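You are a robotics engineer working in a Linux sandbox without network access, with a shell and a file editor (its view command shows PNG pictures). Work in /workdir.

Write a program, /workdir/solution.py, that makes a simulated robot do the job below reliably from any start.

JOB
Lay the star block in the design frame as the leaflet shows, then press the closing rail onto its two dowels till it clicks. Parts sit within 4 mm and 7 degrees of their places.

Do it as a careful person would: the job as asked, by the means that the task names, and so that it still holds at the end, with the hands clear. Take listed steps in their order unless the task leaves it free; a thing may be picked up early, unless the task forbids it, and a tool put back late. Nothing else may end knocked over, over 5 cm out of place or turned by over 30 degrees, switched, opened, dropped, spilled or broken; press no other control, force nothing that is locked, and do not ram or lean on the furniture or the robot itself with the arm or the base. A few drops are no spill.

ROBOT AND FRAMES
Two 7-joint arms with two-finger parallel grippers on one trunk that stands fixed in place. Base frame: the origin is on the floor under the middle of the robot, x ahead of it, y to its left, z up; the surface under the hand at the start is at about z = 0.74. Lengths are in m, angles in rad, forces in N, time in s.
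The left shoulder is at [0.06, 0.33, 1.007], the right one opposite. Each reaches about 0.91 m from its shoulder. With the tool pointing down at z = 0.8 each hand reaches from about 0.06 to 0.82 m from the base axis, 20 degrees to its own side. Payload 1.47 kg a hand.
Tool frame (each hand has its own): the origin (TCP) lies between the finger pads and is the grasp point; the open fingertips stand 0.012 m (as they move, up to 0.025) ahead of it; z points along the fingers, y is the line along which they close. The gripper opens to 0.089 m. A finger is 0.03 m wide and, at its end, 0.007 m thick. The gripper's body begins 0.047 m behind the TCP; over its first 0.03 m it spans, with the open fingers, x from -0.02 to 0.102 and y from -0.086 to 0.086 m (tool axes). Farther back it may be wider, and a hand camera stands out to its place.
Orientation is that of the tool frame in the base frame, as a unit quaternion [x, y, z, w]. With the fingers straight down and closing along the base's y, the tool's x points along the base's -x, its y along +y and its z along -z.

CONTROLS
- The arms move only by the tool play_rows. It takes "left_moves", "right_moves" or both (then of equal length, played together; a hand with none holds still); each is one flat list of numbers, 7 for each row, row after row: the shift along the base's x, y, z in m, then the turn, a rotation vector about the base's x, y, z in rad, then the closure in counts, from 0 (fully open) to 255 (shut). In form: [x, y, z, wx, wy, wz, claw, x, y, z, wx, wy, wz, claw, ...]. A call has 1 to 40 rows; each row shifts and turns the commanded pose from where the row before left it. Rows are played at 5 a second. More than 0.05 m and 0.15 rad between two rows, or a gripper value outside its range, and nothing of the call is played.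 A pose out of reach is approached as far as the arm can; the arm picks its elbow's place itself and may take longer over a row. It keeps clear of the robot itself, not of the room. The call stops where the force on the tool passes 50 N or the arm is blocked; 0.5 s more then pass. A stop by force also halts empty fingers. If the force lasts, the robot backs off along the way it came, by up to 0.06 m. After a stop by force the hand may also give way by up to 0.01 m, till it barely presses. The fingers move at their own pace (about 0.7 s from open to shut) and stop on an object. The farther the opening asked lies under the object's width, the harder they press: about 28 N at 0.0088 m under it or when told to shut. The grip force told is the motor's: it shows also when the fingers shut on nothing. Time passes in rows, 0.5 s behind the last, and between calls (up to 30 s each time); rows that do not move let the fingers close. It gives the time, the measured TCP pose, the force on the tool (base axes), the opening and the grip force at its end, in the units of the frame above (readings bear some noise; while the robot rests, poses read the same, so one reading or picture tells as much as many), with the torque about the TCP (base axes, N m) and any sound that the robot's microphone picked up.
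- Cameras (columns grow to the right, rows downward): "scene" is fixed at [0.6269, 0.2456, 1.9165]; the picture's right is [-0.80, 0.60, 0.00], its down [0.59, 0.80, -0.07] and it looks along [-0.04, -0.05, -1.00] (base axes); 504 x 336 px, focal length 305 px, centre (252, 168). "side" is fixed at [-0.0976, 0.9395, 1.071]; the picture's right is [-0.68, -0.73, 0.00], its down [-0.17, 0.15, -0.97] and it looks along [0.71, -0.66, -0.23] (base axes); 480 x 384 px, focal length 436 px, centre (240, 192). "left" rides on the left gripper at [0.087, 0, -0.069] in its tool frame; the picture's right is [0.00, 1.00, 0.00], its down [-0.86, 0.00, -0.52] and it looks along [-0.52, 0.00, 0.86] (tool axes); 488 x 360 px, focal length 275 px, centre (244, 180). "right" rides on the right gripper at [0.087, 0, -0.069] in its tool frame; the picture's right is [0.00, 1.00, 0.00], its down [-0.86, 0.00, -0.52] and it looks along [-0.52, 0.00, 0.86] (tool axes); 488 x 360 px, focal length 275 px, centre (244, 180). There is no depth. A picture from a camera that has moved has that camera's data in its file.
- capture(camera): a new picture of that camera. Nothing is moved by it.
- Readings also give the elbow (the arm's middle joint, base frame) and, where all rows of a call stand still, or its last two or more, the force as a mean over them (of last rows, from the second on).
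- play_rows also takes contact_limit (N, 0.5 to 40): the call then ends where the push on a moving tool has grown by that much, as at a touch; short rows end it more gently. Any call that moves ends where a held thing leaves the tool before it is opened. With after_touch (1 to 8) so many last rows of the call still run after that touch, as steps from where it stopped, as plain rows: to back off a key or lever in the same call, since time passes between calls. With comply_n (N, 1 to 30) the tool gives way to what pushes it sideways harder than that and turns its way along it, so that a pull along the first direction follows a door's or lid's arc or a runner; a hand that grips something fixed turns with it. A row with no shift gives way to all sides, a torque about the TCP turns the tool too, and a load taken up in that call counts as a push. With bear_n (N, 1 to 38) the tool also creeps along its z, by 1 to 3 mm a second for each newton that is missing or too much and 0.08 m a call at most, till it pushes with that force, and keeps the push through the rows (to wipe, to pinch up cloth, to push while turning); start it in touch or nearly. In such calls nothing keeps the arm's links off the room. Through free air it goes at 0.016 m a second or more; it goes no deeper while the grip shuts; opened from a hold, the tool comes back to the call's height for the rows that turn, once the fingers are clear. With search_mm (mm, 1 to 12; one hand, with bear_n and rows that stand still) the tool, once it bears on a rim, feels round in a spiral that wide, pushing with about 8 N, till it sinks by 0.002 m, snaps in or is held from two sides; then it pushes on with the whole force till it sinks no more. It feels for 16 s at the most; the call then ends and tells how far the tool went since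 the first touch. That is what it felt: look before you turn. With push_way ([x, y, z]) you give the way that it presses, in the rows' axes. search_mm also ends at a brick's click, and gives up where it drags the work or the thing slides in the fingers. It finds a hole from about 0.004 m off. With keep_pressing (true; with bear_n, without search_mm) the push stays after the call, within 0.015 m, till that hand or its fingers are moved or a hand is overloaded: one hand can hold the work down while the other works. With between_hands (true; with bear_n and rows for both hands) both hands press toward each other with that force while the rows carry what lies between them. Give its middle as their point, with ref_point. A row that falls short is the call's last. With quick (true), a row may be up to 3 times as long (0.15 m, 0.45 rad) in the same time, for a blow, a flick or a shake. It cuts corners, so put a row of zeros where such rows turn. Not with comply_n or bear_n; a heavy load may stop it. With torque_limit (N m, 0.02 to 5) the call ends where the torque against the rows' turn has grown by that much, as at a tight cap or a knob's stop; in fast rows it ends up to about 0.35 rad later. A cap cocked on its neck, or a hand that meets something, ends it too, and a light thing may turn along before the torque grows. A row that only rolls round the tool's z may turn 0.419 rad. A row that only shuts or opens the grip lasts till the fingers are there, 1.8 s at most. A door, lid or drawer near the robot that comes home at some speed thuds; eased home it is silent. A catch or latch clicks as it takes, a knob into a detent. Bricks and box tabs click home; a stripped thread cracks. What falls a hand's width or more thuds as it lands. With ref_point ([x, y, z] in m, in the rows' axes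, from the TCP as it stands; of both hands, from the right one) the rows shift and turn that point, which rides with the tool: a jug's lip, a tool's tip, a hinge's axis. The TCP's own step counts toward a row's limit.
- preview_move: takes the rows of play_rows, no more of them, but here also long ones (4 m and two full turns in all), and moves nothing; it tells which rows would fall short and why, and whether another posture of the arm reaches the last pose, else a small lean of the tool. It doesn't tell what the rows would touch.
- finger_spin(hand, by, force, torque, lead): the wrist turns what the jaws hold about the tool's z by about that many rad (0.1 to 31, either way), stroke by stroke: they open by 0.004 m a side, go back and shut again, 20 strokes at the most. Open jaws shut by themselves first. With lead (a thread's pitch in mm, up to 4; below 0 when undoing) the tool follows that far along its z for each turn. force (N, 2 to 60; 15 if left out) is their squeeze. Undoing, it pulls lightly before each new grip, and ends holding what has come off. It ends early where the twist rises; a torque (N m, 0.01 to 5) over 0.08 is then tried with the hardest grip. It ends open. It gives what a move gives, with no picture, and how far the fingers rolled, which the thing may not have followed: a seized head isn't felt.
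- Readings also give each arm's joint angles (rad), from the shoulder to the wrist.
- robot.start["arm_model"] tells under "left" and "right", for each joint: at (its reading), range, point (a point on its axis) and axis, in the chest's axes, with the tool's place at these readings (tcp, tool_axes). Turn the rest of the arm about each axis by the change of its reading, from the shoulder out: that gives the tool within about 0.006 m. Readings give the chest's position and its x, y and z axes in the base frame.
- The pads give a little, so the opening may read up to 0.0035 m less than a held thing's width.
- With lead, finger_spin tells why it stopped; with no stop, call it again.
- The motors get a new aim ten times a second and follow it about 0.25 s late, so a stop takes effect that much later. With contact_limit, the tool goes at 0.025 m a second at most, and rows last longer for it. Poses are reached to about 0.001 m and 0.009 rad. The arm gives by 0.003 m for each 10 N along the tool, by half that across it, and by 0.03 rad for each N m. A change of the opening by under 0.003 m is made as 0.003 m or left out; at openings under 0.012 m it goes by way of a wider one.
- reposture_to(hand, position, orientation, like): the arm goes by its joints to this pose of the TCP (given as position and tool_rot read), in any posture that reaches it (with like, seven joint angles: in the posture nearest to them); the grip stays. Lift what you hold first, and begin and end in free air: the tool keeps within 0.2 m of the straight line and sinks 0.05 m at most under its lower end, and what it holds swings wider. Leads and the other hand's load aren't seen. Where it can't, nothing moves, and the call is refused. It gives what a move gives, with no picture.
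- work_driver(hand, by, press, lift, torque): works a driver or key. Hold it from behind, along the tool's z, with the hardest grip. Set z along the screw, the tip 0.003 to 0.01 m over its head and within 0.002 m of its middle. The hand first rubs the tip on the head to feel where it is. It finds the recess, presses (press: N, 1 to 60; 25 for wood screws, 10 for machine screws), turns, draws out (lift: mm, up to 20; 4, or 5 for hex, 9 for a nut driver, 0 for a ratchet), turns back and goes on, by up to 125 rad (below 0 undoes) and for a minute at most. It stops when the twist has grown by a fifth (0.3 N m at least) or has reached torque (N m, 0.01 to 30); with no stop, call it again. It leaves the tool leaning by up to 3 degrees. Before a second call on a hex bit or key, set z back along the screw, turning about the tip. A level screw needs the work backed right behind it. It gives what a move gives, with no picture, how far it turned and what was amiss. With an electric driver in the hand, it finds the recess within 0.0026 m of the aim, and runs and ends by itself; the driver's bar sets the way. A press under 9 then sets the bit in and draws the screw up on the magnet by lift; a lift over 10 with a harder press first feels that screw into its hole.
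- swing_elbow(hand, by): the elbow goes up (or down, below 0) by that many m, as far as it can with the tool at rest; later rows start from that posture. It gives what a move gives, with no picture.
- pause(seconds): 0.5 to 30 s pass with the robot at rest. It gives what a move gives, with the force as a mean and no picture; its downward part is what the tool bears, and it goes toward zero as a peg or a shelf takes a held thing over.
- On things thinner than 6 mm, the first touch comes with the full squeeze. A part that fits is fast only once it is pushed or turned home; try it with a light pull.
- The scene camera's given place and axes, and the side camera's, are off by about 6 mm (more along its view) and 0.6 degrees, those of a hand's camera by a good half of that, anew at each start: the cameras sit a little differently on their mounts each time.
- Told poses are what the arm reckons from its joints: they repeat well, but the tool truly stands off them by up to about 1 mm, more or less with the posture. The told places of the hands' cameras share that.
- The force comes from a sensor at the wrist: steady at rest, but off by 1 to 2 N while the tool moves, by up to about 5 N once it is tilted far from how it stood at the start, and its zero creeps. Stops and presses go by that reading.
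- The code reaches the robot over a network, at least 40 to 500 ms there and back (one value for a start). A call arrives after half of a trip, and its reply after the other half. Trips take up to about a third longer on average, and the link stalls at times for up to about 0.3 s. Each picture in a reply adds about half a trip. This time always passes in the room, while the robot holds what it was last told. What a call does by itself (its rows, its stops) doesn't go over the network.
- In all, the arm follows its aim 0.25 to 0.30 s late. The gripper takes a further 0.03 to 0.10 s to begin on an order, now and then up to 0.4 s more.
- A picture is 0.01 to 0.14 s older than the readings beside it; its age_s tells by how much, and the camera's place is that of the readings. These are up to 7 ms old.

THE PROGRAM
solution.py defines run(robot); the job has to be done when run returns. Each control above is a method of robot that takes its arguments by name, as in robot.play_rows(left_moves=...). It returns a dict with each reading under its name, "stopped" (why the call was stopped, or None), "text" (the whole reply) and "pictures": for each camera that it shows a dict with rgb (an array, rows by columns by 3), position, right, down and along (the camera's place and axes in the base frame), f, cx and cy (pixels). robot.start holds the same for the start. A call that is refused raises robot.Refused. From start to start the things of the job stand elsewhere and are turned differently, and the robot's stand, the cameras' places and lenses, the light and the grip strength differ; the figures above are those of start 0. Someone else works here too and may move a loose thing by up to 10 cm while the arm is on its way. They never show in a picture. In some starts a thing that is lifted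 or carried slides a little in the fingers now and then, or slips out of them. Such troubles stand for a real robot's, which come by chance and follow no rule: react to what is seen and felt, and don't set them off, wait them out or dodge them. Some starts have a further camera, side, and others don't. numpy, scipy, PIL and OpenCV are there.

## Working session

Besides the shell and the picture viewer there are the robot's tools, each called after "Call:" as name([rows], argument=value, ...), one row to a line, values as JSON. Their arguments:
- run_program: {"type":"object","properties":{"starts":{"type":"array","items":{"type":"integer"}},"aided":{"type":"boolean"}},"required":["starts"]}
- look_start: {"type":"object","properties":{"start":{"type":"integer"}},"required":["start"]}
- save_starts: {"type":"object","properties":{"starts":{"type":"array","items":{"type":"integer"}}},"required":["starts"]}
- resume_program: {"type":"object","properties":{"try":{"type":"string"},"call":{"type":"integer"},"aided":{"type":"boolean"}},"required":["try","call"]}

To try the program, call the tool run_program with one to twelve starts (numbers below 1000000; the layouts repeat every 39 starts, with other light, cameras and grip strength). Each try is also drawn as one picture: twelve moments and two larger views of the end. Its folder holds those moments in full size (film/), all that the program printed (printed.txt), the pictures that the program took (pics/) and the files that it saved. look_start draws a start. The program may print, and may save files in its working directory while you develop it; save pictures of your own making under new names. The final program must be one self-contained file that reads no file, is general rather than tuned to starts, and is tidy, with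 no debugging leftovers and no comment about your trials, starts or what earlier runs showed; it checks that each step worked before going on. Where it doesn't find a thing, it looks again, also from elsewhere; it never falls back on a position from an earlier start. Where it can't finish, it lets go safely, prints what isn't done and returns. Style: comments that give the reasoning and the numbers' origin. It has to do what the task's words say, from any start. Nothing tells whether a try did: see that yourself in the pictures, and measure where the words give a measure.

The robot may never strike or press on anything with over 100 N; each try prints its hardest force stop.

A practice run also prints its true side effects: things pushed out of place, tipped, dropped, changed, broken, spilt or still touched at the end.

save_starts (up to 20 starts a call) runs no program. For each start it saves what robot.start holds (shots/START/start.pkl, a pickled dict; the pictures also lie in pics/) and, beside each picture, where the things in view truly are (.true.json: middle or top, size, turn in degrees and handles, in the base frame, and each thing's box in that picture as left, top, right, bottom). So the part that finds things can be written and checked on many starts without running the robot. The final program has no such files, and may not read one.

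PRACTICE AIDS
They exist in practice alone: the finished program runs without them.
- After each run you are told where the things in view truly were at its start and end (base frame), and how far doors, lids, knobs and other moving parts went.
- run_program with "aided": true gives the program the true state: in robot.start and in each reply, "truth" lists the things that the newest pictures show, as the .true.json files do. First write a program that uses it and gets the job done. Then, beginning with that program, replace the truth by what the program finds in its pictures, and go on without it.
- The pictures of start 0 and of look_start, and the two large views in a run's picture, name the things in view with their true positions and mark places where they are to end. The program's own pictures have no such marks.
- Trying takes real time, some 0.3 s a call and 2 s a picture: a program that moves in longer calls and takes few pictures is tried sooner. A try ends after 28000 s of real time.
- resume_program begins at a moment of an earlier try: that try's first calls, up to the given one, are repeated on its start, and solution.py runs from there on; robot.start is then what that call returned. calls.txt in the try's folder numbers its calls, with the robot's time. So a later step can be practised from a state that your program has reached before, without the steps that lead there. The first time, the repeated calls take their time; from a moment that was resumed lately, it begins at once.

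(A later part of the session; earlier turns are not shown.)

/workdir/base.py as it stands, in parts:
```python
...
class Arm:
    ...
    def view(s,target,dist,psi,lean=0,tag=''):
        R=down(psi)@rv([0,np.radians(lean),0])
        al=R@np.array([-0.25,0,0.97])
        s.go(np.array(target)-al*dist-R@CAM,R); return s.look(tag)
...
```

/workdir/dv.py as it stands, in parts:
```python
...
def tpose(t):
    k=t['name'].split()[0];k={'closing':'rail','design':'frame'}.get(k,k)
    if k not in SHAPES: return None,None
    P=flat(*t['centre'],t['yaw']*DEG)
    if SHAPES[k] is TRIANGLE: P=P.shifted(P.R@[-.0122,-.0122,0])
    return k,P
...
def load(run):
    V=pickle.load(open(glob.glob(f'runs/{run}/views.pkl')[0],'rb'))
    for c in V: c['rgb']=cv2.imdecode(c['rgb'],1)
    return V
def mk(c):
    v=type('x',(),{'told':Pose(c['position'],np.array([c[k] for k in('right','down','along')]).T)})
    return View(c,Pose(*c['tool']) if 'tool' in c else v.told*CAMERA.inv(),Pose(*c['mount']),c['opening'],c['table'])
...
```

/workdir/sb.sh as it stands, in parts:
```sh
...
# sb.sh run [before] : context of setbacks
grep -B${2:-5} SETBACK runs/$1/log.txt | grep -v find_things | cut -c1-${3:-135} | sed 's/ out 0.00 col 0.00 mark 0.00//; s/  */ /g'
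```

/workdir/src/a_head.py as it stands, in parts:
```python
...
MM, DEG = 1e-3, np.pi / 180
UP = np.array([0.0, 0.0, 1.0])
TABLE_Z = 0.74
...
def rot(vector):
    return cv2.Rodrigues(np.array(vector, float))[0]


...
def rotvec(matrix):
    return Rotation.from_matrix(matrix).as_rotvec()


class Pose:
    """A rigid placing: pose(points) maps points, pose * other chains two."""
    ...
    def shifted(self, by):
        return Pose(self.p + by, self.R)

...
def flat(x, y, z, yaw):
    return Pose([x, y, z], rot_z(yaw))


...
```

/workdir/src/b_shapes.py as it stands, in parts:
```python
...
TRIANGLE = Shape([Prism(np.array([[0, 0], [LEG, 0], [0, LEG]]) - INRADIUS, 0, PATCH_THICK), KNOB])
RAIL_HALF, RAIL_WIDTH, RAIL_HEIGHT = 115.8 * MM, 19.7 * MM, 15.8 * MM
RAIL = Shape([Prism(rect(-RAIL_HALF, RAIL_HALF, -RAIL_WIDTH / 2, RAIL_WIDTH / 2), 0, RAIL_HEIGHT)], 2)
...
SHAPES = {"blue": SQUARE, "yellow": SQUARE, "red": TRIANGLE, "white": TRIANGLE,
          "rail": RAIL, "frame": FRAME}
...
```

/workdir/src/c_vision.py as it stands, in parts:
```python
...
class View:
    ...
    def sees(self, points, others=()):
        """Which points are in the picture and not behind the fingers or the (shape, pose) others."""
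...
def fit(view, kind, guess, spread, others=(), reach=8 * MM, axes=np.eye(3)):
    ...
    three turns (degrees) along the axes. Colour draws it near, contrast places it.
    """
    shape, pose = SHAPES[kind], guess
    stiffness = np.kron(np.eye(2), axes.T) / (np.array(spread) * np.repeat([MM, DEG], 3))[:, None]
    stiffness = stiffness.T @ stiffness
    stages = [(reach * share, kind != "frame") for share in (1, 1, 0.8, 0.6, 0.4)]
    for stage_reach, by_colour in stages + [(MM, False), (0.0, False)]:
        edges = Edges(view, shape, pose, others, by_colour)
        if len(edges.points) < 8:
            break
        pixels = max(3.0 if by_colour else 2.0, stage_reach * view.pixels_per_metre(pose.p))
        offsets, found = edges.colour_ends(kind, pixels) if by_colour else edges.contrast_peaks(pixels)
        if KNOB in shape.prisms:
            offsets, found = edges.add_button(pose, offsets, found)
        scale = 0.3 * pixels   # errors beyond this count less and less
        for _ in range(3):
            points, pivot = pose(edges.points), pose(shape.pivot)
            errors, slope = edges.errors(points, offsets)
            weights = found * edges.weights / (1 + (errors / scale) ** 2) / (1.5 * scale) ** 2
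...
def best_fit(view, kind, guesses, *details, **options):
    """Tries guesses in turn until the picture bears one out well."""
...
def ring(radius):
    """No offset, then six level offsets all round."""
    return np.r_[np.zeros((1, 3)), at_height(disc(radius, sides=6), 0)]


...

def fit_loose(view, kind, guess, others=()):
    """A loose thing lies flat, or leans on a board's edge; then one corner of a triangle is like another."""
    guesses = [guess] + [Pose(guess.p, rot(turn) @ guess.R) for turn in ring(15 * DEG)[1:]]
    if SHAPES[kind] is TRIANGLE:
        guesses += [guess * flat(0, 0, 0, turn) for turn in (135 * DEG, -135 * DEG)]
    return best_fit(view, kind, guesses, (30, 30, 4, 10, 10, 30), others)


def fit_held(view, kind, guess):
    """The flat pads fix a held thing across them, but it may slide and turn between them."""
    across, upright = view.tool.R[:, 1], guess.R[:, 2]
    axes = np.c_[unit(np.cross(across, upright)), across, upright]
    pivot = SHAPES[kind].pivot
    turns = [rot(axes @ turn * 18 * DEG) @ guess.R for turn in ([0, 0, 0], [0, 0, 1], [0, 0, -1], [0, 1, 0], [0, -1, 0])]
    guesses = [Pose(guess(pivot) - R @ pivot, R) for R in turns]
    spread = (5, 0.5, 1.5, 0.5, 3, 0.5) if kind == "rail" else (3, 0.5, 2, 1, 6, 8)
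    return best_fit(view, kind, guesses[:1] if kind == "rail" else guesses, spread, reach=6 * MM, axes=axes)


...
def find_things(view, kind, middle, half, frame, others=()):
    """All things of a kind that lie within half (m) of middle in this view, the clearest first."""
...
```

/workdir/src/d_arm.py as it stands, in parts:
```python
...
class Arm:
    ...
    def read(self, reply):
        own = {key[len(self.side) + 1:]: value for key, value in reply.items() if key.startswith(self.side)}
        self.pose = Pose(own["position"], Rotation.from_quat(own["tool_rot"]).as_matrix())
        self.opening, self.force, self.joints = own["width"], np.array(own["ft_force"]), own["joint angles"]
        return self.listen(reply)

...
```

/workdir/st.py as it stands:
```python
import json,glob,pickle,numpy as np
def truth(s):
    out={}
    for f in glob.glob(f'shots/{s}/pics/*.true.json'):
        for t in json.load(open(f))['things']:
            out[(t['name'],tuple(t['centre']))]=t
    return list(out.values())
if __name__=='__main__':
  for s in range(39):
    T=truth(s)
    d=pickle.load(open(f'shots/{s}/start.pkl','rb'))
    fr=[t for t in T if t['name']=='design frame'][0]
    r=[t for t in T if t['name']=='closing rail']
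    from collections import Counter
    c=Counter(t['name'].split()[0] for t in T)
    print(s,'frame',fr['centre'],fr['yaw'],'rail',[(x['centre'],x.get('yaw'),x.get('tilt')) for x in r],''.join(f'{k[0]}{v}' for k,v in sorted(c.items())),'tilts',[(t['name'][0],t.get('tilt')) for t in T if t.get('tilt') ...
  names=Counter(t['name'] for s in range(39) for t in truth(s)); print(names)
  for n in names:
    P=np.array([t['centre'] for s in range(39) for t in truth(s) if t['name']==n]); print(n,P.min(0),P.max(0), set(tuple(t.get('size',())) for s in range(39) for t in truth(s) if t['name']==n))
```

```bash
cd /workdir && grep -n "LAY 13" runs/010_start14/log.txt | tail -8; awk '$1>=826' runs/010_start14/log.txt | grep -v "find_things\|CHECK\|fit blue\|fit red\|fit white\|fit yel" | cut -c1-150 | sed 's/ out 0.00 col 0.00 mark 0.00//; s/  */ /g' | head -90
```

```text
909: 689.5 LAY 13 rail loose r
1009: 755.6 LAY 13 rail loose r
1108: 810.4 LAY 13 rail loose r
1169: 841.7 LAY 13 rail loose r
1224: 867.9 LAY 13 rail loose r
 827.4 move right [423.5 83.9 897.2] y88.9 t13.0 err [-0.4 -0.3 -1. ] 0.0 w 42.9
 827.4 look 187 right
 827.4 INSPECT
 833.2 move right [ 330. -560. 1050.] y-40.4 t0.0 err [-0.7 -0.7 -0.9] 0.2 w 42.9
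 837.7 move left [646.6 100.4 913.2] y-94.4 t20.0 err [ 0.4 -0.2 0.9] 0.1 w 88.8
 837.7 look 188 left
 837.7 fit_frame frame [644.7 65.5 759.2] y-1.6 t0.1 sup 0.79 share 0.00 n 228
 841.7 move left [612.1 80. 913.2] y-24.4 t20.0 err [-0.5 0.4 -0.2] 0.3 w 88.8
 841.7 look 189 left
 841.7 fit_frame frame [644.8 65.5 759.1] y-1.7 t0.0 sup 0.73 out 0.00 col 0.05 mark 0.00 share 0.01 n 249
 841.7 LAY 13 rail loose r
 847.3 move left [ 330. 560. 1050.] y40.4 t0.0 err [-0.6 0. -0.6] 0.3 w 88.8
 851.8 move right [452. 38.2 862.7] y88.6 t14.9 err [-0.1 0.5 -0.6] 0.3 w 35.5
 851.8 look 190 right
 851.8 PICK rail right cost 1.5 pitch 15 twist 45>46 slant 0 [455.9 21.4 743.8] y88.7 t11.7 to [538.3 68.5 758.8] y88.4 t0.0
 854.7 move right [443.4 49.6 808.5] y90.3 t20.5 err [-0.4 -0.5 -0. ] 0.1 w 35.5
 854.7 look 191 right
 854.7 fit_loose rail [452.3 21. 748.9] y88.8 t2.8 sup 0.81 out 1.00 col 1.00 mark 1.00 share 0.74 n 61
 854.7 SETBACK the rail part has moved
 854.7 FREE
 857.9 move right [425.3 23.4 892.9] y90.2 t20.4 err [-0. 0.1 0.3] 0.0 w 42.9
 857.9 look 192 right
 857.9 INSPECT
 864.0 move right [ 330. -560. 1050.] y-40.4 t0.0 err [ 0.2 0.3 -0.4] 0.3 w 42.9
 867.9 move left [619.5 40.6 913.2] y45.6 t20.0 err [-0.5 0. 0.1] 0.2 w 88.8
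 867.9 look 193 left
 867.9 fit_frame frame [644.4 65.6 759.1] y-1.6 t0.2 sup 0.79 share 0.00 n 258
 867.9 LAY 13 rail loose r
 875.0 move left [494. -42.4 855.6] y-91.4 t22.5 err [1.1 0.4 0.8] 0.3 w 36.3
 875.0 look 194 left
 878.0 move left [449.7 -40.9 866. ] y-91.0 t1.5 err [ 0.4 0.4 -0.4] 0.2 w 36.3
 878.0 look 195 left
 878.0 PICK rail left cost 1.8 pitch 0 twist -48>-57 slant 0 [452.3 21.9 742.2] y88.6 t1.9 to [538.3 68.5 758.8] y88.4 t0.0
 880.5 move left [449. -42. 806.2] y-91.4 t1.9 err [-0.2 -0.4 0.1] 0.5 w 36.3
 880.5 look 196 left
 880.5 fit_loose rail [452. 22.5 740.6] y88.6 t0.4 sup 0.98 out 1.00 col 1.00 mark 1.00 share 0.91 n 64
 884.1 feel free [ 1.1 -0.5 0.1] F [0. 0.2 0. ] w 36.3
 887.0 move left [451.5 -43. 827.1] y-91.6 t0.1 err [-0.8 0.7 -0.1] 0.3 w 20.0
 887.0 look 197 left
 887.0 fit_held rail [452.1 23.4 795.2] y88.6 t0.8 sup 0.90 out 1.00 col 1.00 mark 1.00 share 0.62 n 29
 888.9 move left [536.3 4. 827.1] y-91.8 t0.6 err [-0.1 0.1 0.1] 0.2 w 20.0
 888.9 look 198 left
 888.9 fit_held rail [538.2 69.4 794.4] y88.3 t0.2 sup 0.94 out 1.00 col 1.00 mark 1.00 share 0.62 n 29
 888.9 fit frame [642.2 66.1 758. ] y-1.6 t0.1 sup 0.79 share 0.00 n 104
 890.5 move left [534.5 4.6 807.6] y-91.7 t0.7 err [ 0. -0.2 0.2] 0.2 w 20.0
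 890.5 look 199 left
 890.5 fit_held rail [536.4 69.4 775.6] y88.4 t0.1 sup 0.98 out 1.00 col 1.00 mark 1.00 share 0.62 n 30
 890.5 fit frame [643.9 66. 758.5] y-1.6 t0.1 sup 0.76 share 0.00 n 77
 892.1 move left [536.1 4.6 807.4] y-91.7 t0.4 err [-0. 0.2 -0.7] 0.4 w 20.0
 892.1 look 200 left
 892.1 fit_held rail [537.9 70.1 773.9] y88.4 t0.2 sup 0.98 out 1.00 col 1.00 mark 1.00 share 0.62 n 30
 892.1 fit frame [643.9 66.2 758.4] y-1.7 t0.1 sup 0.74 share 0.00 n 77
 895.7 feel TOUCH [ 0.5 -2.3 6.3] F [ 0.4 -0.2 0.5] w 20.0
 898.5 move left [536.3 2.6 884.8] y-91.6 t0.3 err [0.3 0.1 0.4] 0.0 w 27.4
 898.5 look 201 left
 898.5 fit frame [643.4 66.1 757.7] y-1.6 t0.1 sup 0.61 share 0.00 n 219
 898.5 fit rail [538.6 65.7 758.1] y88.4 t0.4 sup 0.85 out 0.91 col 1.00 mark 0.50 share 1.00 n 75
 898.5 SETBACK the rail part is not seen to lie in its place
 898.5 FREE
 898.5 INSPECT
 900.7 move left [646.6 100.4 913.2] y-94.4 t20.0 err [-0.4 -0.2 0.2] 0.4 w 88.8
 900.7 look 202 left
 900.7 fit_frame frame [644.5 65.5 759.4] y-1.7 t0.1 sup 0.77 share 0.00 n 182
 900.7 fit rail [538.1 68.5 759.6] y88.5 t0.6 sup 0.96 out 1.00 col 1.00 mark 0.00 share 0.79 n 51
 904.9 move left [612.1 80. 913.2] y-24.4 t20.0 err [-0.5 0.3 0.1] 0.4 w 88.8
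 904.9 look 203 left
 904.9 fit_frame frame [644.4 65.6 759. ] y-1.7 t0.1 sup 0.71 out 0.00 col 0.05 mark 0.00 share 0.01 n 185
 904.9 PRESS
 909.5 move left [538.3 68.5 838.9] y-91.6 t0.0 err [ 0.5 0.4 -0.7] 0.4 w 0.0
 910.9 move left [538.3 68.5 810.9] y-91.6 t0.0 err [ 1.2 -0.4 0.2] 0.5 w 0.0
 913.2 feel TOUCH [ 0.5 -0.4 5.8] F [-0.2 -0.1 0.5] w 0.0
 915.8 press F [-3.1 0.8 7.5] [538.8 68.4 800.4]
 917.1 press F [-3.6 0.8 10.8] [538.8 68.4 800.3]
 918.4 press F [-5. 2.3 14.7] [538.7 68.4 800.3]
 919.7 press F [-3.5 1.5 15.7] [538.7 68.3 800.2]
 921.0 SOUND heard: snap
 921.0 press F [-3.1 0.2 17.3] [538.6 68.4 799.1]
 923.8 move left [538.3 68.5 888.9] y-91.6 t0.0 err [ 0.3 -0.1 0.8] 0.2 w 0.0
 923.8 INSPECT
 928.5 move left [619.5 40.6 913.2] y45.6 t20.0 err [-0.8 0.7 -0.2] 0.4 w 88.8
 928.5 look 204 left
 928.5 fit_frame frame [644.2 65.8 759.2] y-1.5 t0.2 sup 0.73 share 0.00 n 195
 928.5 fit rail [538.1 68.6 758.9] y88.3 t0.3 sup 0.98 out 1.00 col 1.00 mark 1.00 share 1.00 n 70
 934.6 move left [ 330. 560. 1050.] y40.4 t0.0 err [0.4 0. 0. ] 0.3 w 88.8
```

```bash
cd /workdir && grep -B4 "fell short" runs/010_start1/log.txt | grep -v find_things | cut -c1-150 | head -40; head -c 1500 runs/010_start1/calls.txt
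```

```text
 820.3 LAY 6 white loose wrrrwb
 824.5   move left [351.7 378.3 860.6] y-31.6 t20.5 err [-0.4 -0.   0.1] 0.2 w 30.5
 824.5   look 175 left
 827.7 SETBACK the left hand fell short of its aim
 827.7 FREE
 827.7 INSPECT
 830.7 SETBACK the left hand fell short of its aim
--
 886.2      fit frame [569.4 166.6 759.7] y-90.8 t0.0 sup 0.29 out 0.00 col 0.00 mark 0.00 share 0.22 n 108
 886.2 SETBACK the design frame is not where it was
 886.2 FREE
 887.6   move right [520.6 181.  830. ] y44.2 t10.6 err [-0.4 -0.3 -0.1] 0.0 w 14.0
 891.1 SETBACK the right hand fell short of its aim
 891.1 FREE
 892.4   move right [449.1 334.5 829.9] y44.1 t11.8 err [-0.1  0.1 -0. ] 0.1 w 14.0
 894.9 SETBACK the right hand fell short of its aim
 894.9 FREE
 896.3   move right [446.9 336.6 829.9] y44.1 t11.9 err [ 0.   0.  -0.3] 0.0 w 14.0
 898.9 SETBACK the right hand fell short of its aim
 898.9 FREE
 900.4   move right [443.2 339.6 829.9] y44.1 t12.2 err [ 0.   0.1 -0.1] 0.1 w 14.0
 902.9 SETBACK the right hand fell short of its aim
 902.9 FREE
 904.3   move right [440.  341.5 829.9] y44.2 t12.2 err [ 0.1  0.  -0.3] 0.0 w 14.0
 906.9 SETBACK the right hand fell short of its aim
 906.9 FREE
 908.3   move right [437.9 342.9 829.9] y44.1 t12.4 err [ 0.   0.  -0.3] 0.0 w 14.0
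 911.0 SETBACK the right hand fell short of its aim
 911.0 FREE
 912.2   move right [435.5 344.4 829.9] y44.1 t12.4 err [-0.8  0.2  0.3] 0.0 w 14.0
 915.0 SETBACK the right hand fell short of its aim
1 6.6 s play_rows
2 11.8 s play_rows
3 11.9 s capture
4 14.6 s play_rows
5 14.7 s capture
6 16.9 s play_rows
7 17.0 s capture
8 19.7 s play_rows
9 22.5 s play_rows
10 22.6 s capture
11 25.3 s play_rows
12 25.3 s capture
13 45.3 s play_rows
14 45.4 s capture
15 48.6 s play_rows
16 48.7 s capture
17 51.4 s play_rows
18 51.4 s capture
19 54.9 s play_rows
20 55.0 s capture
21 61.5 s play_rows
22 66.8 s play_rows
23 66.8 s capture
24 70.1 s play_rows
25 70.2 s capture
26 72.8 s play_rows
27 72.9 s capture
28 76.4 s play_rows
29 76.4 s capture
30 80.2 s play_rows
31 80.3 s capture
32 83.4 s play_rows
33 83.4 s capture
34 85.2 s play_rows
35 85.3 s capture
36 88.7 s play_rows
37 90.1 s play_rows
38 91.5 s play_rows
39 91.6 s capture
40 94.7 s play_rows
41 94.8 s capture
42 96.2 s play_rows
43 96.2 s capture
44 99.4 s play_rows
45 101.0 s play_rows
46 102.2 s play_rows
47 103.8 s play_rows
48 103.9 s capture
49 105.9 s play_rows
50 105.9 s capture
51 108.1 s play_rows
52 108.2 s capture
53 111.3 s play_rows
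54 112.7 s play_rows
55 113.9 s play_rows
56 114.0 s capture
57 116.3 s play_rows
58 116.4 s capture
59 117.8 s play_rows
60 117.8 s capture
61 120.6 s play_rows
62 122.4 s play_rows
63 123.7 s play_rows
64 125.3 s play_rows
65 125.3 s capture
66 129.5 s play_rows
67 129.6 s capture
68 134.1 s play_rows
69 134.1 s capture
70 136.0 s play_rows
71 136.1 s capture
72 139.6 s play_rows
73 140.8 s play_rows
74 142.3 s play_rows
75 142.3 s capture
76 145.8 s play_rows
77 145.9 s capture
```

```bash
cd /workdir && grep -A8 " 824.[45] s" runs/010_start1/calls.txt | head -12; grep -A14 "827.7 INSPECT" runs/010_start1/log.txt | cut -c1-140; cat rs.py | head -30
```

```text
472 824.5 s play_rows
473 824.5 s capture
474 826.0 s play_rows
475 826.9 s play_rows
476 827.7 s play_rows
477 829.1 s play_rows
478 829.9 s play_rows
479 830.7 s play_rows
480 833.4 s play_rows
481 833.4 s capture
 827.7 INSPECT
 830.7 SETBACK the left hand fell short of its aim
 830.7 FREE
 830.7 INSPECT
 833.4   move left [568.4 201.1 913.3] y-87.8 t20.0 err [-0.2  0.4 -0.5] 0.4 w 88.8
 833.4   look 176 left
 833.4      fit_frame frame [570.1 166.6 759. ] y-90.8 t0.0 sup 0.58 out 0.00 col 0.00 mark 0.00 share 0.33 n 270
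 833.4      fit blue [633.1 101.5 759.1] y-90.9 t0.2 sup 0.89 out 0.91 col 0.95 mark 1.00 share 1.00 n 97
 833.4   CHECK 0 True [ 0.1 -0.1  0. ] y-0.2 t0.0
 833.4      fit blue [504.3 103.1 759.5] y-90.9 t0.5 sup 0.87 out 0.81 col 0.96 mark 1.00 share 1.00 n 78
 833.4   CHECK 1 True [ 0.2 -0.9  0. ] y-0.1 t0.0
 833.4      fit white [582.8  88.4 758.9] y89.1 t0.4 sup 0.95 out 1.00 col 1.00 mark 1.00 share 1.00 n 66
 833.4   CHECK 2 True [-0.7 -0.6  0. ] y-0.1 t0.0
 833.4      fit red [556.1 116.9 759.4] y-90.6 t0.5 sup 0.86 out 0.96 col 1.00 mark 1.00 share 1.00 n 81
 833.4   CHECK 3 True [-1.1 -0.1  0. ] y0.2 t0.0
from st import *
L=np.array([0.06,0.33]);R=np.array([0.06,-0.33])
for s in range(39):
    T=truth(s)
    f=np.array([t for t in T if t['name']=='design frame'][0]['centre'][:2])
    far=[]
    for t in T:
        if 'patch' in t['name'] or 'rail' in t['name']:
            p=np.array(t['centre'][:2]);dl,dr=np.linalg.norm(p-L),np.linalg.norm(p-R)
            if min(dl,dr)>0.70: far.append(f"{t['name'][0]}({p[0]:.2f},{p[1]:.2f}){min(dl,dr):.3f}")
    cells=[f+np.array([a,b])*0.075 for a in(1,0,-1) for b in (1,0,-1)]
    print(s,'L max %.2f'%max(np.linalg.norm(c-L) for c in cells),'R',' '.join('%.2f'%np.linalg.norm(cells[i]-R) for i in (1,3,5,7)),' '.join(far))
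import matplotlib; matplotlib.use('Agg'); import matplotlib.pyplot as plt
```

```bash
cd /workdir && cp solution.py /tmp/sol_010.py && cat src/a_head.py src/b_shapes.py src/c_vision.py src/d_arm.py > solution.py && cat >> solution.py <<'E'

def run(robot):
    print(robot.start["text"][:900])
    robot.start.setdefault("arm_model", {s: {"point": [[0.06, 0.33 * k, 0]]} for s, k in (("left", 1), ("right", -1))})
    r = robot.pause(seconds=0.5)
    for k, v in r.items(): robot.start.setdefault(k, v)
    a = Arm(robot, "left"); a.closure = 168
    print(a.joints, r["left_elbow"], r["right_position"], r["right_elbow"])
    way = a.way(a.pose, a.rest)
    rows = [float(x) for p, q in zip(way, way[1:]) for x in (*(q.p - p.p), *rotvec(q.R @ p.R.T), 168)]
    print(robot.preview_move(left_moves=rows)["text"])
    print(robot.play_rows(left_moves=rows)["text"])
    print(robot.start["arm_model"])
E
```

```text
(no output)
```

Call:
resume_program(try="010_start1", call=476)

```text
start 1: the program ran to its end; ended at 831 s after 3 calls; force stops 0; side effects: none; picture: runs/011_start1/film.png
truly, at the start (base frame, m): design frame middle [0.572, 0.166, 0.755], turned -91.0 degrees; yellow square patch middle [0.586, 0.463, 0.759], turned -88.0 degrees; blue square patch middle [0.338, 0.187, 0.751], turned 124.0 degrees; red triangle patch middle [0.373, 0.069, 0.752], turned 171.0 degrees; white triangle patch middle [0.503, -0.111, 0.759], turned -93.0 degrees; blue square patch middle [0.539, 0.361, 0.759], turned -171.0 degrees; red triangle patch middle [0.586, -0.114, 0.759], turned 3.0 degrees; white triangle patch middle [0.298, -0.103, 0.752], turned -123.0 degrees; blue square patch middle [0.613, 0.644, 0.751], turned 101.0 degrees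; red triangle patch middle [0.644, -0.23, 0.759], turned -14.0 degrees; white triangle patch middle [0.589, -0.028, 0.759], turned 178.0 degrees; blue square patch middle [0.708, 0.352, 0.759], turned 77.0 degrees; red triangle patch middle [0.782, -0.096, 0.752], turned -106.0 degrees; white triangle patch middle [0.669, -0.028, 0.759], turned -87.0 degrees; closing rail middle [0.74, 0.496, 0.754], turned -133.0 degrees; star block triangle parts board middle [0.587, -0.113, 0.744], turned -90.0 degrees
truly, at the end (base frame, m): design frame middle [0.572, 0.166, 0.755], turned -91.0 degrees; yellow square patch middle [0.572, 0.167, 0.771], turned -91.0 degrees; blue square patch middle [0.506, 0.103, 0.771], turned 179.0 degrees; red triangle patch middle [0.373, 0.069, 0.752], turned 171.0 degrees; white triangle patch middle [0.635, 0.168, 0.771], turned 179.0 degrees; blue square patch middle [0.539, 0.361, 0.759], turned -171.0 degrees; red triangle patch middle [0.694, 0.34, 0.759], turned -119.0 degrees; white triangle patch middle [0.386, 0.37, 0.752], turned -1.0 degrees; blue square patch middle [0.635, 0.229, 0.77], turned 89.0 degrees; red triangle patch middle [0.634, 0.163, 0.771], turned -1.0 degrees; white triangle patch middle [0.573, 0.1, 0.771], turned 89.0 degrees; blue square patch middle [0.634, 0.101, 0.77], turned 89.0 degrees; red triangle patch middle [0.57, 0.105, 0.771], turned -91.0 degrees; white triangle patch middle [0.788, 0.442, 0.752], turned -91.0 degrees; closing rail middle [0.74, 0.496, 0.754], turned -133.0 degrees; star block square parts board middle [0.586, 0.463, 0.744], turned -91.0 degrees
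-2.463, 1.773, 1.768, 2.922, -1.34, 1.382, -0.087] [-0.133, 0.552, 0.958] [0.3302, -0.5595, 1.0495] [-0.08, -0.5139, 1.1951]
every row is in reach
t: 831.5
left_position: [0.3298, 0.5598, 1.0501]
left_tool_rot: [0.938, 0.346, -0.001, -0.002]
left_ft_force: [0.4, 0.5, 0.0]
left_torque: [-0.09, 0.07, 0.0]
left_width: 0.0305
left_grip_force: 0.0
left_joint angles: [-2.304, 1.082, 2.232, 2.135, -0.796, 1.784, 0.792]
left_elbow: [-0.072, 0.539, 1.1729]
right_position: [0.3303, -0.5594, 1.0495]
right_tool_rot: [0.938, -0.347, 0.002, 0.0]
right_ft_force: [-0.4, -0.6, -0.3]
right_torque: [0.1, -0.05, 0.0]
right_width: 0.0
right_grip_force: 22.5
right_joint angles: [0.742, -0.991, -0.908, 2.154, -0.728, 1.695, 0.724]
right_elbow: [-0.08, -0.5139, 1.1951]
left joints allow a turn about the tool's z of: [4.363, -2.618]
chest position: [-0.0, 0.0001, 1.0069]
chest axes: [[1.0, 0.0, 0.0001], [0.0, 1.0, 0.0], [-0.0001, 0.0, 1.0]]
{'left': {'at': [0.66131, -0.38781, -0.28658, 2.21395, -0.11013, 1.30463, -2.71835], 'range': [[-3.05433, 3.05433], [-2.02458, 2.05949], [-3.05433, 3.05433], [-0.05236, 3.15905], [-3.05433, 3.05433], [-1.65806, 3.10669], [-3.05433, 3.05433]], 'point': [[0.06, 0.33, 0.0], [0.06, 0.33, 0.0], [-0.0274, 0.398, 0.2713], [0.0185, 0.3811, 0.2903], [0.3416, 0.2445, 0.2738], [0.3416, 0.2445, 0.2738], [0.4106, 0.2132, 0.1767]], 'axis': [[0.0, 0.0, -1.0], [0.6142, 0.7892, 0.0], [0.2984, -0.2322, -0.9258], [0.3826, 0.9177, -0.1069], [-0.8787, 0.3972, 0.265], [0.4117, 0.9113, -0.0009], [0.0021, 0.0, 1.0]], 'slides': [False, False, False, False, False, False, False], 'tcp': [0.4103, 0.2132, 0.0269], 'tool_axes': [[-1.0, 0.0011, 0.0021], [0.0011, 1.0, 0.0], [-0.0021, 0.0, -1.0]]}, 'right': {'at': [1.44025, -0.50108, -0.84212, 2.06507, -0.36896, 1.43361, -2.42688], 'range':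 [[-3.05433, 3.05433], [-2.02458, 2.05949], [-3.05433, 3.05433], [-0.05236, 3.15905], [-3.05433, 3.05433], [-1.65806, 3.10669], [-3.05433, 3.05433]], 'point': [[0.06, -0.33, 0.0], [0.06, -0.33, 0.0], [0.0417, -0.4696, 0.257], [0.0845, -0.4443, 0.2738], [0.3663, -0.2364, 0.2993], [0.3663, -0.2364, 0.2993], [0.4238, -0.1863, 0.2025]], 'axis': [[0.0, 0.0, 1.0], [-0.9915, 0.1302, 0.0], [-0.0625, -0.4763, 0.877], [-0.575, 0.7355, 0.3584], [0.7478, 0.6502, -0.1344], [-0.656, 0.7547, 0.0011], [0.0011, 0.0024, -1.0]], 'slides': [False, False, False, False, False, False, False], 'tcp': [0.424, -0.1859, 0.0527], 'tool_axes': [[-1.0, -0.0008, -0.0011], [-0.0008, 1.0, 0.0024], [0.0011, 0.0024, -1.0]]}}
```

```bash
cd /workdir && cat st.py; python3 - <<'E'
from st import *
for s in range(39):
    T=truth(s)
    f=[t for t in T if t['name']=='design frame'][0]
    r=[t for t in T if 'rail' in t['name']][0]
    tl=[(t['name'][0],t['tilt']) for t in T if 'patch' in t['name'] and t.get('tilt',0)>2]
    print(s,f['foot_top_z'],'rail',r['centre'],r['yaw'],r['tilt'],r['foot_top_z'],tl)
E
```

```text
import json,glob,pickle,numpy as np
def truth(s):
    out={}
    for f in glob.glob(f'shots/{s}/pics/*.true.json'):
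        for t in json.load(open(f))['things']:
            out[(t['name'],tuple(t['centre']))]=t
    return list(out.values())
if __name__=='__main__':
  for s in range(39):
    T=truth(s)
    d=pickle.load(open(f'shots/{s}/start.pkl','rb'))
    fr=[t for t in T if t['name']=='design frame'][0]
    r=[t for t in T if t['name']=='closing rail']
    from collections import Counter
    c=Counter(t['name'].split()[0] for t in T)
    print(s,'frame',fr['centre'],fr['yaw'],'rail',[(x['centre'],x.get('yaw'),x.get('tilt')) for x in r],''.join(f'{k[0]}{v}' for k,v in sorted(c.items())),'tilts',[(t['name'][0],t.get('tilt')) for t in T if t.get('tilt') and 'patch' in t['name']],'side' in d['pictures'],d['left_position'],d['right_position'])
  names=Counter(t['name'] for s in range(39) for t in truth(s)); print(names)
  for n in names:
    P=np.array([t['centre'] for s in range(39) for t in truth(s) if t['name']==n]); print(n,P.min(0),P.max(0), set(tuple(t.get('size',())) for s in range(39) for t in truth(s) if t['name']==n))
0 [0.74, 0.771] rail [0.84, 0.54, 0.748] 111.0 0 [0.74, 0.756] [('w', 22), ('r', 13)]
1 [0.74, 0.771] rail [0.74, 0.496, 0.754] -133.0 4 [0.74, 0.769] []
2 [0.74, 0.771] rail [0.724, 0.306, 0.748] -90.0 0 [0.74, 0.756] [('b', 10), ('w', 10)]
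3 [0.74, 0.771] rail [0.604, 0.479, 0.756] -100.0 0 [0.748, 0.764] [('b', 8), ('b', 9)]
4 [0.74, 0.771] rail [0.697, 0.424, 0.756] -94.0 0 [0.748, 0.764] [('r', 15)]
5 [0.74, 0.771] rail [0.791, 0.328, 0.748] 84.0 0 [0.74, 0.756] []
6 [0.74, 0.771] rail [0.666, 0.366, 0.756] 85.0 0 [0.748, 0.764] [('w', 16), ('r', 10)]
7 [0.74, 0.771] rail [0.642, 0.375, 0.756] 81.0 0 [0.748, 0.764] [('w', 11)]
8 [0.74, 0.771] rail [0.723, 0.432, 0.754] -82.0 14 [0.74, 0.769] []
9 [0.74, 0.771] rail [0.632, 0.418, 0.756] 85.0 0 [0.748, 0.764] [('w', 9), ('b', 11), ('b', 10)]
10 [0.74, 0.771] rail [0.676, 0.355, 0.756] -90.0 0 [0.748, 0.764] [('b', 8)]
11 [0.74, 0.771] rail [0.805, 0.373, 0.748] 77.0 0 [0.74, 0.756] [('w', 11)]
12 [0.74, 0.771] rail [0.713, 0.436, 0.756] -164.0 0 [0.748, 0.764] [('b', 13)]
13 [0.74, 0.771] rail [0.727, 0.468, 0.756] -132.0 6 [0.74, 0.771] [('b', 6), ('b', 11), ('b', 9)]
14 [0.74, 0.771] rail [0.735, 0.378, 0.756] -83.0 0 [0.748, 0.764] [('r', 14), ('w', 15), ('w', 13)]
15 [0.74, 0.771] rail [0.672, 0.489, 0.756] -89.0 0 [0.748, 0.764] [('b', 10), ('b', 7)]
16 [0.74, 0.771] rail [0.738, 0.51, 0.756] -88.0 0 [0.748, 0.764] [('b', 6), ('w', 11)]
17 [0.74, 0.771] rail [0.343, 0.361, 0.748] -73.0 0 [0.74, 0.756] [('b', 6), ('w', 26)]
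18 [0.74, 0.771] rail [0.715, 0.491, 0.756] -86.0 0 [0.748, 0.764] [('b', 9), ('b', 7), ('b', 9), ('r', 19)]
19 [0.74, 0.771] rail [0.775, 0.472, 0.748] -75.0 0 [0.74, 0.756] [('w', 8), ('r', 10)]
20 [0.74, 0.771] rail [0.746, 0.486, 0.756] 89.0 0 [0.748, 0.764] [('w', 13), ('w', 9), ('r', 16)]
21 [0.74, 0.771] rail [0.697, 0.415, 0.756] 91.0 0 [0.748, 0.764] [('r', 12), ('r', 14), ('r', 18), ('w', 15)]
22 [0.74, 0.771] rail [0.803, 0.308, 0.754] -7.0 3 [0.74, 0.768] [('w', 9), ('r', 13)]
23 [0.74, 0.771] rail [0.768, 0.358, 0.748] 117.0 0 [0.74, 0.756] [('w', 14), ('r', 15), ('b', 7)]
24 [0.74, 0.771] rail [0.665, 0.387, 0.756] 75.0 0 [0.748, 0.764] []
25 [0.74, 0.771] rail [0.802, 0.434, 0.756] 104.0 0 [0.748, 0.764] [('r', 10)]
26 [0.74, 0.771] rail [0.645, 0.475, 0.756] -89.0 0 [0.748, 0.764] [('w', 12)]
27 [0.74, 0.771] rail [0.802, 0.5, 0.753] -3.0 3 [0.74, 0.766] [('b', 8)]
28 [0.74, 0.771] rail [0.57, 0.714, 0.748] 180.0 0 [0.74, 0.756] [('w', 16), ('b', 11)]
29 [0.74, 0.771] rail [0.743, 0.429, 0.754] 155.0 3 [0.74, 0.769] [('w', 12), ('b', 10), ('w', 16), ('b', 9)]
30 [0.74, 0.771] rail [0.821, 0.574, 0.748] 109.0 0 [0.74, 0.756] []
31 [0.74, 0.771] rail [0.754, 0.456, 0.756] -58.0 0 [0.748, 0.764] [('b', 9)]
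32 [0.74, 0.771] rail [0.743, 0.52, 0.756] -88.0 0 [0.748, 0.764] []
33 [0.74, 0.771] rail [0.804, 0.329, 0.754] 137.0 4 [0.74, 0.767] [('b', 6), ('w', 12), ('w', 12)]
34 [0.74, 0.771] rail [0.731, 0.657, 0.756] 152.0 0 [0.748, 0.764] [('b', 6), ('b', 6)]
35 [0.74, 0.771] rail [0.766, 0.486, 0.754] -25.0 3 [0.74, 0.767] [('b', 6)]
36 [0.74, 0.771] rail [0.745, 0.418, 0.748] -98.0 0 [0.74, 0.756] [('r', 16)]
37 [0.74, 0.771] rail [0.403, 0.325, 0.753] 5.0 3 [0.74, 0.766] []
38 [0.74, 0.771] rail [0.826, 0.429, 0.754] -13.0 3 [0.74, 0.768] [('w', 10), ('r', 17)]
```

```bash
cd /workdir && python3 - <<'E'
import re
p='src/c_vision.py';s=open(p).read()
s=s.replace('''        if len(edges.points) < 8:
            break
        pixels''','''        if len(edges.points) < 8:
            continue
        pixels''')
old=s[s.index('def fit_loose('):s.index('def fit_held(')]
new='''def fit_loose(view, kind, guess, others=()):
    """A loose thing lies flat, or leans on a board's edge; then one corner of a triangle is like another."""
    if kind == "rail":   # its roll hardly shows, and the closing pads undo what there is of it
        found = best_fit(view, kind, [guess], (30, 30, 4, 0.1, 3, 30), others, axes=guess.R)
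    else:
        guesses = [guess] + [Pose(guess.p, rot(turn) @ guess.R) for turn in ring(15 * DEG)[1:]]
        if SHAPES[kind] is TRIANGLE:
            guesses += [guess * flat(0, 0, 0, turn) for turn in (135 * DEG, -135 * DEG)]
        found = best_fit(view, kind, guesses, (30, 30, 4, 10, 10, 30), others)
    sight = found.pose.p - view.camera.p   # depth is the least sure, but nothing lies under the table top
    found.pose = found.pose.shifted(sight / sight[2] * np.clip(TABLE_Z - found.pose.p[2], 0, 0.01))
    return found


'''
s=s.replace(old,new)
open(p,'w').write(s)
E
cat > u13.py <<'E'
exec(open('dv.py').read())
for run in sys.argv[1:]:
  for i,c in enumerate(load(run)):
    if not c['truth'] or c['load']: continue
    v=mk(c);T=[(*tpose(t),t) for t in c['truth']];R=[(P,t) for k,P,t in T if k=='rail']
    if not R or R[0][1]['foot_top_z'][0]>.752: continue
    P,t=R[0];F=flat(.6,5,0,0)
    if v.sees(P(RAIL.face*[1,1,0])).mean()<.55: continue
    fs=find_things(v,'rail',P.p,.14,F)
    print(run,i,'d %.2f'%np.linalg.norm(v.camera.p-P.p),t['tilt'],[(((f.pose(RAIL_HEIGHT/2*UP)-P.p)*1e3).round(1),round(f.pose.tilt/DEG),round(f.score,2),round(f.colour,2)) for f in fs])
E
ls runs/*/views.pkl; python3 u13.py 007_start8 007_start22 007_start29 2>&1 | cut -c1-150 | awk 'NR%2==0' | head -50;  python3 u13.py 010_start14 | tail -14 | cut -c1-150
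```

```text
runs/010_start1/views.pkl
runs/010_start14/views.pkl
  File "/workdir/u13.py", line 3, in <module>
                         ~~~~^^^^^
IndexError: list index out of range
010_start14 183 d 0.23 0 [(array([-0.2,  0.6,  1.7]), 1, np.float64(1.77), np.float32(1.0))]
010_start14 184 d 0.34 0 []
010_start14 185 d 0.24 0 [(array([0.6, 0.7, 1.7]), 1, np.float64(1.68), np.float32(1.0))]
010_start14 186 d 0.20 0 [(array([ 1. ,  0.2, -0.1]), 0, np.float64(1.91), np.float32(1.0))]
010_start14 187 d 0.27 0 [(array([0.7, 0.5, 0.8]), 0, np.float64(1.89), np.float32(1.0))]
010_start14 188 d 0.33 0 [(array([1.7, 1. , 2.7]), 1, np.float64(1.97), np.float32(1.0))]
010_start14 189 d 0.34 0 [(array([-0.2,  1.5, -0. ]), 0, np.float64(1.94), np.float32(0.95))]
010_start14 190 d 0.22 0 [(array([ 0.8, -0.3,  1.2]), 1, np.float64(1.56), np.float32(1.0))]
010_start14 191 d 0.18 0 [(array([ 0.7, -0. ,  1.3]), 0, np.float64(1.89), np.float32(1.0))]
010_start14 192 d 0.25 0 [(array([ 0.7, -0.1,  0.4]), 1, np.float64(1.94), np.float32(1.0))]
010_start14 193 d 0.34 0 []
010_start14 194 d 0.24 0 [(array([1. , 0.2, 2. ]), 1, np.float64(1.87), np.float32(1.0))]
010_start14 195 d 0.24 0 [(array([-0.2,  0.2,  1.5]), 1, np.float64(1.73), np.float32(1.0))]
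010_start14 196 d 0.20 0 [(array([0. , 0.4, 1. ]), 0, np.float64(1.98), np.float32(1.0))]
```

```bash
cd /workdir && grep -h "CHECK\|feel" runs/010_start14/log.txt runs/010_start1/log.txt | awk '/feel/{a=b;b=$0;next} {if(b!=""){print a; print b; print $0} a="";b=""}' | sed 's/  */ /g; s/ t0.0//; s/w 14.[01]//' | paste - - - | sed 's/^ [0-9.]* feel//; s/\t [0-9.]* / | /g' | cut -c1-170 | head -40
```

```text
 TOUCH [ 0.9 -0. 3.9] F [0.1 0. 0.5]  | feel free [-0.4 -0.2 -0.5] F [ 0.2 -0.3 -0.1]  | CHECK 0 True [-1.8 0.4 0. ] y-0.1
 TOUCH [0.7 0.6 3.6] F [-0.5 0. 0.1]  | feel free [-0.2 -0.1 -0.4] F [-0.7 -0.2 -0.2]  | CHECK 1 True [-0.7 -0.2 0. ] y0.0
 TOUCH [0.3 0.3 3.3] F [-0.7 0.4 -0.1]  | feel free [0.3 0. 0.4] F [-0.7 0.4 -0.6]  | CHECK 2 True [0.4 0.6 0. ] y-0.3
 TOUCH [ 1.2 -0.7 3.6] F [-0.7 0.1 0.8]  | feel free [-0.3 0.1 -0.3] F [-0.8 -0.1 0. ]  | CHECK 3 True [-0.2 0.3 0. ] y-1.6
 TOUCH [0.2 0.3 4.7] F [-0.7 0.2 0.9]  | feel free [-0.2 -0.5 0.4] F [-0.9 0.1 0. ]  | CHECK 4 True [-1.9 1.1 0. ] y0.1
 TOUCH [-0. -0.3 6.9] F [ 0. -0.1 0.1]  | feel TOUCH [ 0.1 -0.1 9. ] F [0.1 0.1 0. ] w 13.7 | CHECK 0 True [-1.6 0.9 0. ] y0.0
 TOUCH [ 0.7 -0.1 4.7] F [-0.3 0. 0.4]  | feel free [ 0.1 -0.1 -0.8] F [ 0.1 -0.2 0. ]  | CHECK 5 True [ 0.2 -1.5 0. ] y-0.1
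 TOUCH [ 0. -0.1 4.9] F [-0.3 -0.7 0.3]  | feel free [-0.3 1. -0.3] F [-0.4 -0.6 -0.1]  | CHECK 6 False 
 TOUCH [ 0.6 -0.8 4.9] F [-0.1 -0.1 0.3]  | feel free [-0.1 0.4 0.2] F [ 0. -0.4 -0.3]  | CHECK 4 True [2.1 1.6 0. ] y-0.2
 TOUCH [-0. -0.2 5.2] F [-0.2 -0.1 0.3]  | feel free [-0.2 0.3 -0.2] F [-0.3 -0.4 0.1]  | CHECK 7 False 
 TOUCH [ 0.1 -0.4 3.5] F [ 0. -0.1 0. ] w 13.7 | feel free [ 0.2 -0.4 -0.4] F [-0.1 -0.1 -0.1] w 13.7 | CHECK 8 True [-1. 0. 0.] y-0.3
 TOUCH [0.5 0.4 3.6] F [ 0.1 -0.1 0.1]  | feel free [ 0.2 -0.4 -0.3] F [-0.2 -0.4 -0.5]  | CHECK 9 True [-0.6 0.4 0. ] y-0.2
 TOUCH [ 0.8 -0.4 4.1] F [ 0. -0.5 0. ]  | feel free [-0.8 1. -0.9] F [ 0.1 -0.1 -0.3]  | CHECK 10 False 
 TOUCH [0.1 0.7 3.9] F [-0.7 -0.7 0.7]  | feel free [-1. 0.9 0.1] F [-1.3 1.5 -0.2]  | CHECK 10 True [-0.7 -1. 0. ] y-0.0
 TOUCH [-0.6 -0.2 5.5] F [-0.4 -0.4 0.4] w 13.7 | feel free [-0.5 -0.8 -0.1] F [-0.6 -0.6 -0.2] w 13.7 | CHECK 11 True [1.4 0.9 0. ] y0.5
 TOUCH [-0.2 0.8 5.2] F [-0.7 -0.5 0.4]  | feel free [-0.2 -0.1 0.2] F [-0.6 -0.4 -0.1]  | CHECK 12 True [-0.8 0.6 0. ] y-0.5
 TOUCH [1. 0.5 4.8] F [-0.7 -0.1 0. ]  | feel free [0.5 0.2 0.4] F [-0.4 -0.1 0.5]  | CHECK 11 True [1. 1.6 0. ] y0.5
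 TOUCH [ 0.7 -0.9 4.8] F [-0.6 -0.2 0.5]  | feel free [-0.6 0.5 0.6] F [-0.7 -0.3 -0.4]  | CHECK 12 True [-1.2 -0.3 0. ] y0.5
 TOUCH [-0. 0.6 16.8] F [-0.1 0.1 0. ] w 20.0 | feel TOUCH [ 0.7 -0.1 4.4] F [-0.4 -0.1 0.8] w 20.0 | CHECK 0 True [-1.6 0.8 0. ] y-0.2
 TOUCH [ 0.1 0.1 16.8] F [-0.3 -0.4 0.2] w 20.0 | feel TOUCH [0.3 0.5 4.5] F [-0.2 0.3 0.1] w 20.0 | CHECK 0 True [-1.8 0. 0. ] y-0.3
 free [ 1.1 -0.5 0.1] F [0. 0.2 0. ] w 36.3 | feel TOUCH [ 0.5 -2.3 6.3] F [ 0.4 -0.2 0.5] w 20.0 | CHECK 13 False 
 | feel TOUCH [ 0.5 -0.4 5.8] F [-0.2 -0.1 0.5] w 0.0 | CHECK 0 True [-1.7 0. 0. ] y-0.3
 TOUCH [0.8 0.6 3.1] F [ 0. -0.1 0.4]  | feel free [-0.1 -0.2 0.3] F [ 0.2 -0.4 0.1]  | CHECK 0 True [-2.1 0.4 0. ] y-0.1
 TOUCH [ 0.3 -0.2 4. ] F [0.2 0. 0.7]  | feel free [-0. 0.3 -0.5] F [0.1 0.3 0.1]  | CHECK 1 True [-1.7 0.2 0. ] y0.2
 TOUCH [ 0.8 -0.1 5.1] F [0.5 0. 0.6]  | feel free [-1. -0.3 -0.1] F [-0.4 -0.9 0.7]  | CHECK 2 False 
 TOUCH [1. 0.3 3.1] F [ 0. 0.1 -0.3]  | feel free [-0.8 -0.2 -0.3] F [ 0.1 0.2 -1.6]  | CHECK 3 True [-1.9 0.2 0. ] y-0.6
 TOUCH [0. 0.1 2.8] F [-0.1 0. 0.5]  | feel free [ 0.3 -0.2 -0.3] F [ 0.2 0.1 -0.1]  | CHECK 4 True [-0.2 1.5 0. ] y0.2
 TOUCH [ 0.4 -0. 4. ] F [ 0.3 -0.2 0.4]  | feel free [-0.7 -0.7 0.2] F [ 0.3 -0.5 0.1]  | CHECK 5 True [-0.8 -2. 0. ] y0.1
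 free [ 0.1 -0.1 0.3] F [0.1 0.1 0. ] w 29.7 | feel TOUCH [ 1.3 -0.8 5.4] F [0. 0. 0.1]  | CHECK 0 True [-1.8 -0.1 0. ] y-0.1
 TOUCH [-0. 0.1 5.2] F [ 0. 0.2 -0.8]  | feel free [-0.2 0.2 0.4] F [-0.2 0.5 -1.3]  | CHECK 3 True [-1. -0.5 0. ] y-0.0
 | feel TOUCH [ 0.5 -0.8 -0.3] F [0.3 0.4 0. ] w 29.7 | CHECK 0 True [-1.7 0.6 0. ] y-0.1
 TOUCH [ 0.5 -0.2 4.1] F [ 0.2 0. -0.2]  | feel free [-0.6 0.8 -0.4] F [-1.2 2.4 -0.6]  | CHECK 6 True [-0.8 -0.1 0. ] y-0.0
 TOUCH [ 0.2 -0.3 5.3] F [-0.2 -0.6 -0.5]  | feel free [0.2 0.3 0.4] F [-0.6 -0.5 -1.3]  | CHECK 7 True [-0.8 -2.7 0. ] y0.9
 TOUCH [ 0.1 -0.3 3.4] F [ 0.3 -0.3 0.8]  | feel free [-0.1 0.4 -0.7] F [ 0.3 -0.3 -0.2]  | CHECK 8 True [-1.4 0.8 0. ] y0.4
 TOUCH [0.4 0.3 3.2] F [ 0. -0.5 0.3]  | feel free [-0.5 -0. -0.3] F [0. 0. 0.3]  | CHECK 9 True [-1.9 -0.5 0. ] y0.0
 TOUCH [ 0.1 -0.2 4.2] F [-0.1 -0.3 1. ]  | feel free [0.2 0.1 0.2] F [-0.2 -0.3 0. ]  | CHECK 7 True [-1.9 -0.6 0. ] y0.3
 TOUCH [ 0.1 -0. 5.7] F [-0.3 -0.2 0.5]  | feel TOUCH [0. 0.2 4.7] F [ 0. -0.1 0. ]  | CHECK 0 True [ 0.5 -0.6 0. ] y-0.1
 TOUCH [ 0.1 -0.1 4. ] F [ 0.4 -0.1 0.6]  | feel free [ 0.1 0.8 -0. ] F [-0.1 -0.2 0.2] w 29.7 | CHECK 0 True [ 0.1 -0.5 0. ] y-0.3
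 TOUCH [0.6 0.5 4.3] F [ 0. -0.1 0.3]  | feel free [ 0.4 0.1 -0.7] F [ 0.1 -0.3 0. ]  | CHECK 1 True [ 0.1 -1.2 0. ] y0.0
 free [ 0.1 -0.5 -0.1] F [0.1 0. 0.2] w 29.7 | feel TOUCH [ 0.4 -0.6 5. ] F [-0.3 0. 0.3]  | CHECK 0 True [ 0.1 -0.1 0. ] y-0.2
```

```bash
cd /workdir && grep -n -B6 "feel TOUCH.*16\.[0-9]\]" runs/010_start14/log.txt | cut -c1-140 | head -24; grep " 70[0-9]\.[0-9] s\| 71[0-9]\.[0-9] s" runs/010_start14/calls.txt | tr '\n' ';'
```

```text
930- 718.4      fit_held rail [536.3  69.7 774.8] y-91.3 t0.1 sup 0.98 out 1.00 col 1.00 mark 1.00 share 0.63 n 31
931- 718.4      fit frame [643.9  66.2 758. ] y-1.6 t0.2 sup 0.67 out 0.00 col 0.00 mark 0.00 share 0.00 n 77
932- 719.9   move left [536.2   3.7 807.7] y-91.7 t0.5 err [ 0.4 -0.  -0. ] 0.4 w 20.0
933- 719.9   look 162 left
934- 719.9      fit_held rail [538.4  70.3 774.1] y-91.8 t0.5 sup 0.97 out 1.00 col 1.00 mark 1.00 share 0.63 n 30
935- 719.9      fit frame [643.9  66.3 758.4] y-1.6 t0.2 sup 0.71 out 0.00 col 0.00 mark 0.00 share 0.00 n 77
936: 721.9   feel TOUCH [ 0.4  0.2 16.6] F [-0.4  0.3  0.2] w 20.0
937- 723.2   move left [536.3   3.5 808.8] y-91.6 t0.5 err [-0.6  0.1  0.3] 0.3 w 20.0
938- 723.2   look 163 left
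939- 723.2      fit_held rail [537.7  70.4 775. ] y-91.4 t0.2 sup 0.98 out 1.00 col 1.00 mark 1.00 share 0.63 n 31
940- 723.2      fit frame [643.9  66.4 758.2] y-1.7 t0.2 sup 0.70 out 0.00 col 0.00 mark 0.00 share 0.00 n 78
941: 725.5   feel TOUCH [ 0.  -0.6 16.8] F [-0.1  0.2  0.1] w 20.0
--
949- 730.1      fit_held rail [536.2  71.3 774.6] y-91.4 t0.4 sup 0.98 out 0.96 col 1.00 mark 1.00 share 0.63 n 31
950- 730.1      fit frame [644.2  66.  758.6] y-1.6 t0.1 sup 0.69 out 0.00 col 0.00 mark 0.00 share 0.00 n 77
951- 731.7   move left [535.8   4.8 808.5] y-91.6 t0.3 err [-0.2 -0.2  0.2] 0.3 w 20.0
952- 731.7   look 166 left
953- 731.7      fit_held rail [537.3  71.  774.9] y-91.4 t0.2 sup 0.98 out 1.00 col 1.00 mark 1.00 share 0.63 n 31
954- 731.7      fit frame [643.9  65.9 758.4] y-1.7 t0.1 sup 0.70 out 0.00 col 0.00 mark 0.00 share 0.00 n 77
955: 733.8   feel TOUCH [ 0.4 -0.1 16.8] F [-0.3 -0.1  0. ] w 20.0
956- 735.1   move left [535.4   2.4 808.5] y-91.7 t0.4 err [-0.1  0.5 -0.6] 0.4 w 20.0
957- 735.1   look 167 left
958- 735.1      fit_held rail [537.6  69.4 774.5] y-91.9 t0.3 sup 0.97 out 1.00 col 1.00 mark 1.00 share 0.63 n 31
959- 735.1      fit frame [643.9  66.1 758.6] y-1.6 t0.1 sup 0.76 out 0.00 col 0.00 mark 0.00 share 0.00 n 77
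426 702.5 s play_rows;427 702.7 s capture;428 704.7 s play_rows;429 704.8 s capture;430 708.0 s play_rows;431 709.4 s play_rows;432 710.6 s play_rows;433 710.8 s capture;434 716.8 s play_rows;435 716.9 s capture;436 718.4 s play_rows;437 718.5 s capture;438 719.9 s play_rows;
```

```bash
cd /workdir && grep " 72[0-3]\.[0-9] s" runs/010_start14/calls.txt | tr '\n' ';'; cat > solution.py <<'E'
import numpy as np
def run(robot):
    def row(x=0,y=0,z=0,w=0): return [x,y,z,0,0,w,255]
    def show(tag,r):
        keep=[l for l in r["text"].splitlines() if not l.startswith(("left_","right_","chest","left joints"))]
        print(tag,np.round(np.array(r["left_position"])*1e3,1),r["left_ft_force"],r["left_width"],"stopped:",r["stopped"],keep);return np.array(r["left_position"])
    show("start",robot.pause(seconds=.5))
    p=show("search",robot.play_rows(left_moves=row()*2,bear_n=12,search_mm=4,push_way=[0,0,-1]))
    for dx,dy,w in((0,-.003,0),(.0025,.001,0),(0,.0012,0),(.001,0,0),(0,0,.015)):
        q=show(" up",robot.play_rows(left_moves=row(z=.004)*5+row(dx,dy,0,w)+row()*2))
        q=show(" down %s"%((dx,dy,w),),robot.play_rows(left_moves=row(z=-.0015)*16+row()*2,contact_limit=8))
        if q[2]>p[2]+.004: q=show(" search",robot.play_rows(left_moves=row()*2,bear_n=12,search_mm=4,push_way=[0,0,-1]))
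E
```

```text
439 720.0 s capture;440 721.9 s play_rows;441 723.2 s play_rows;442 723.4 s capture;
```

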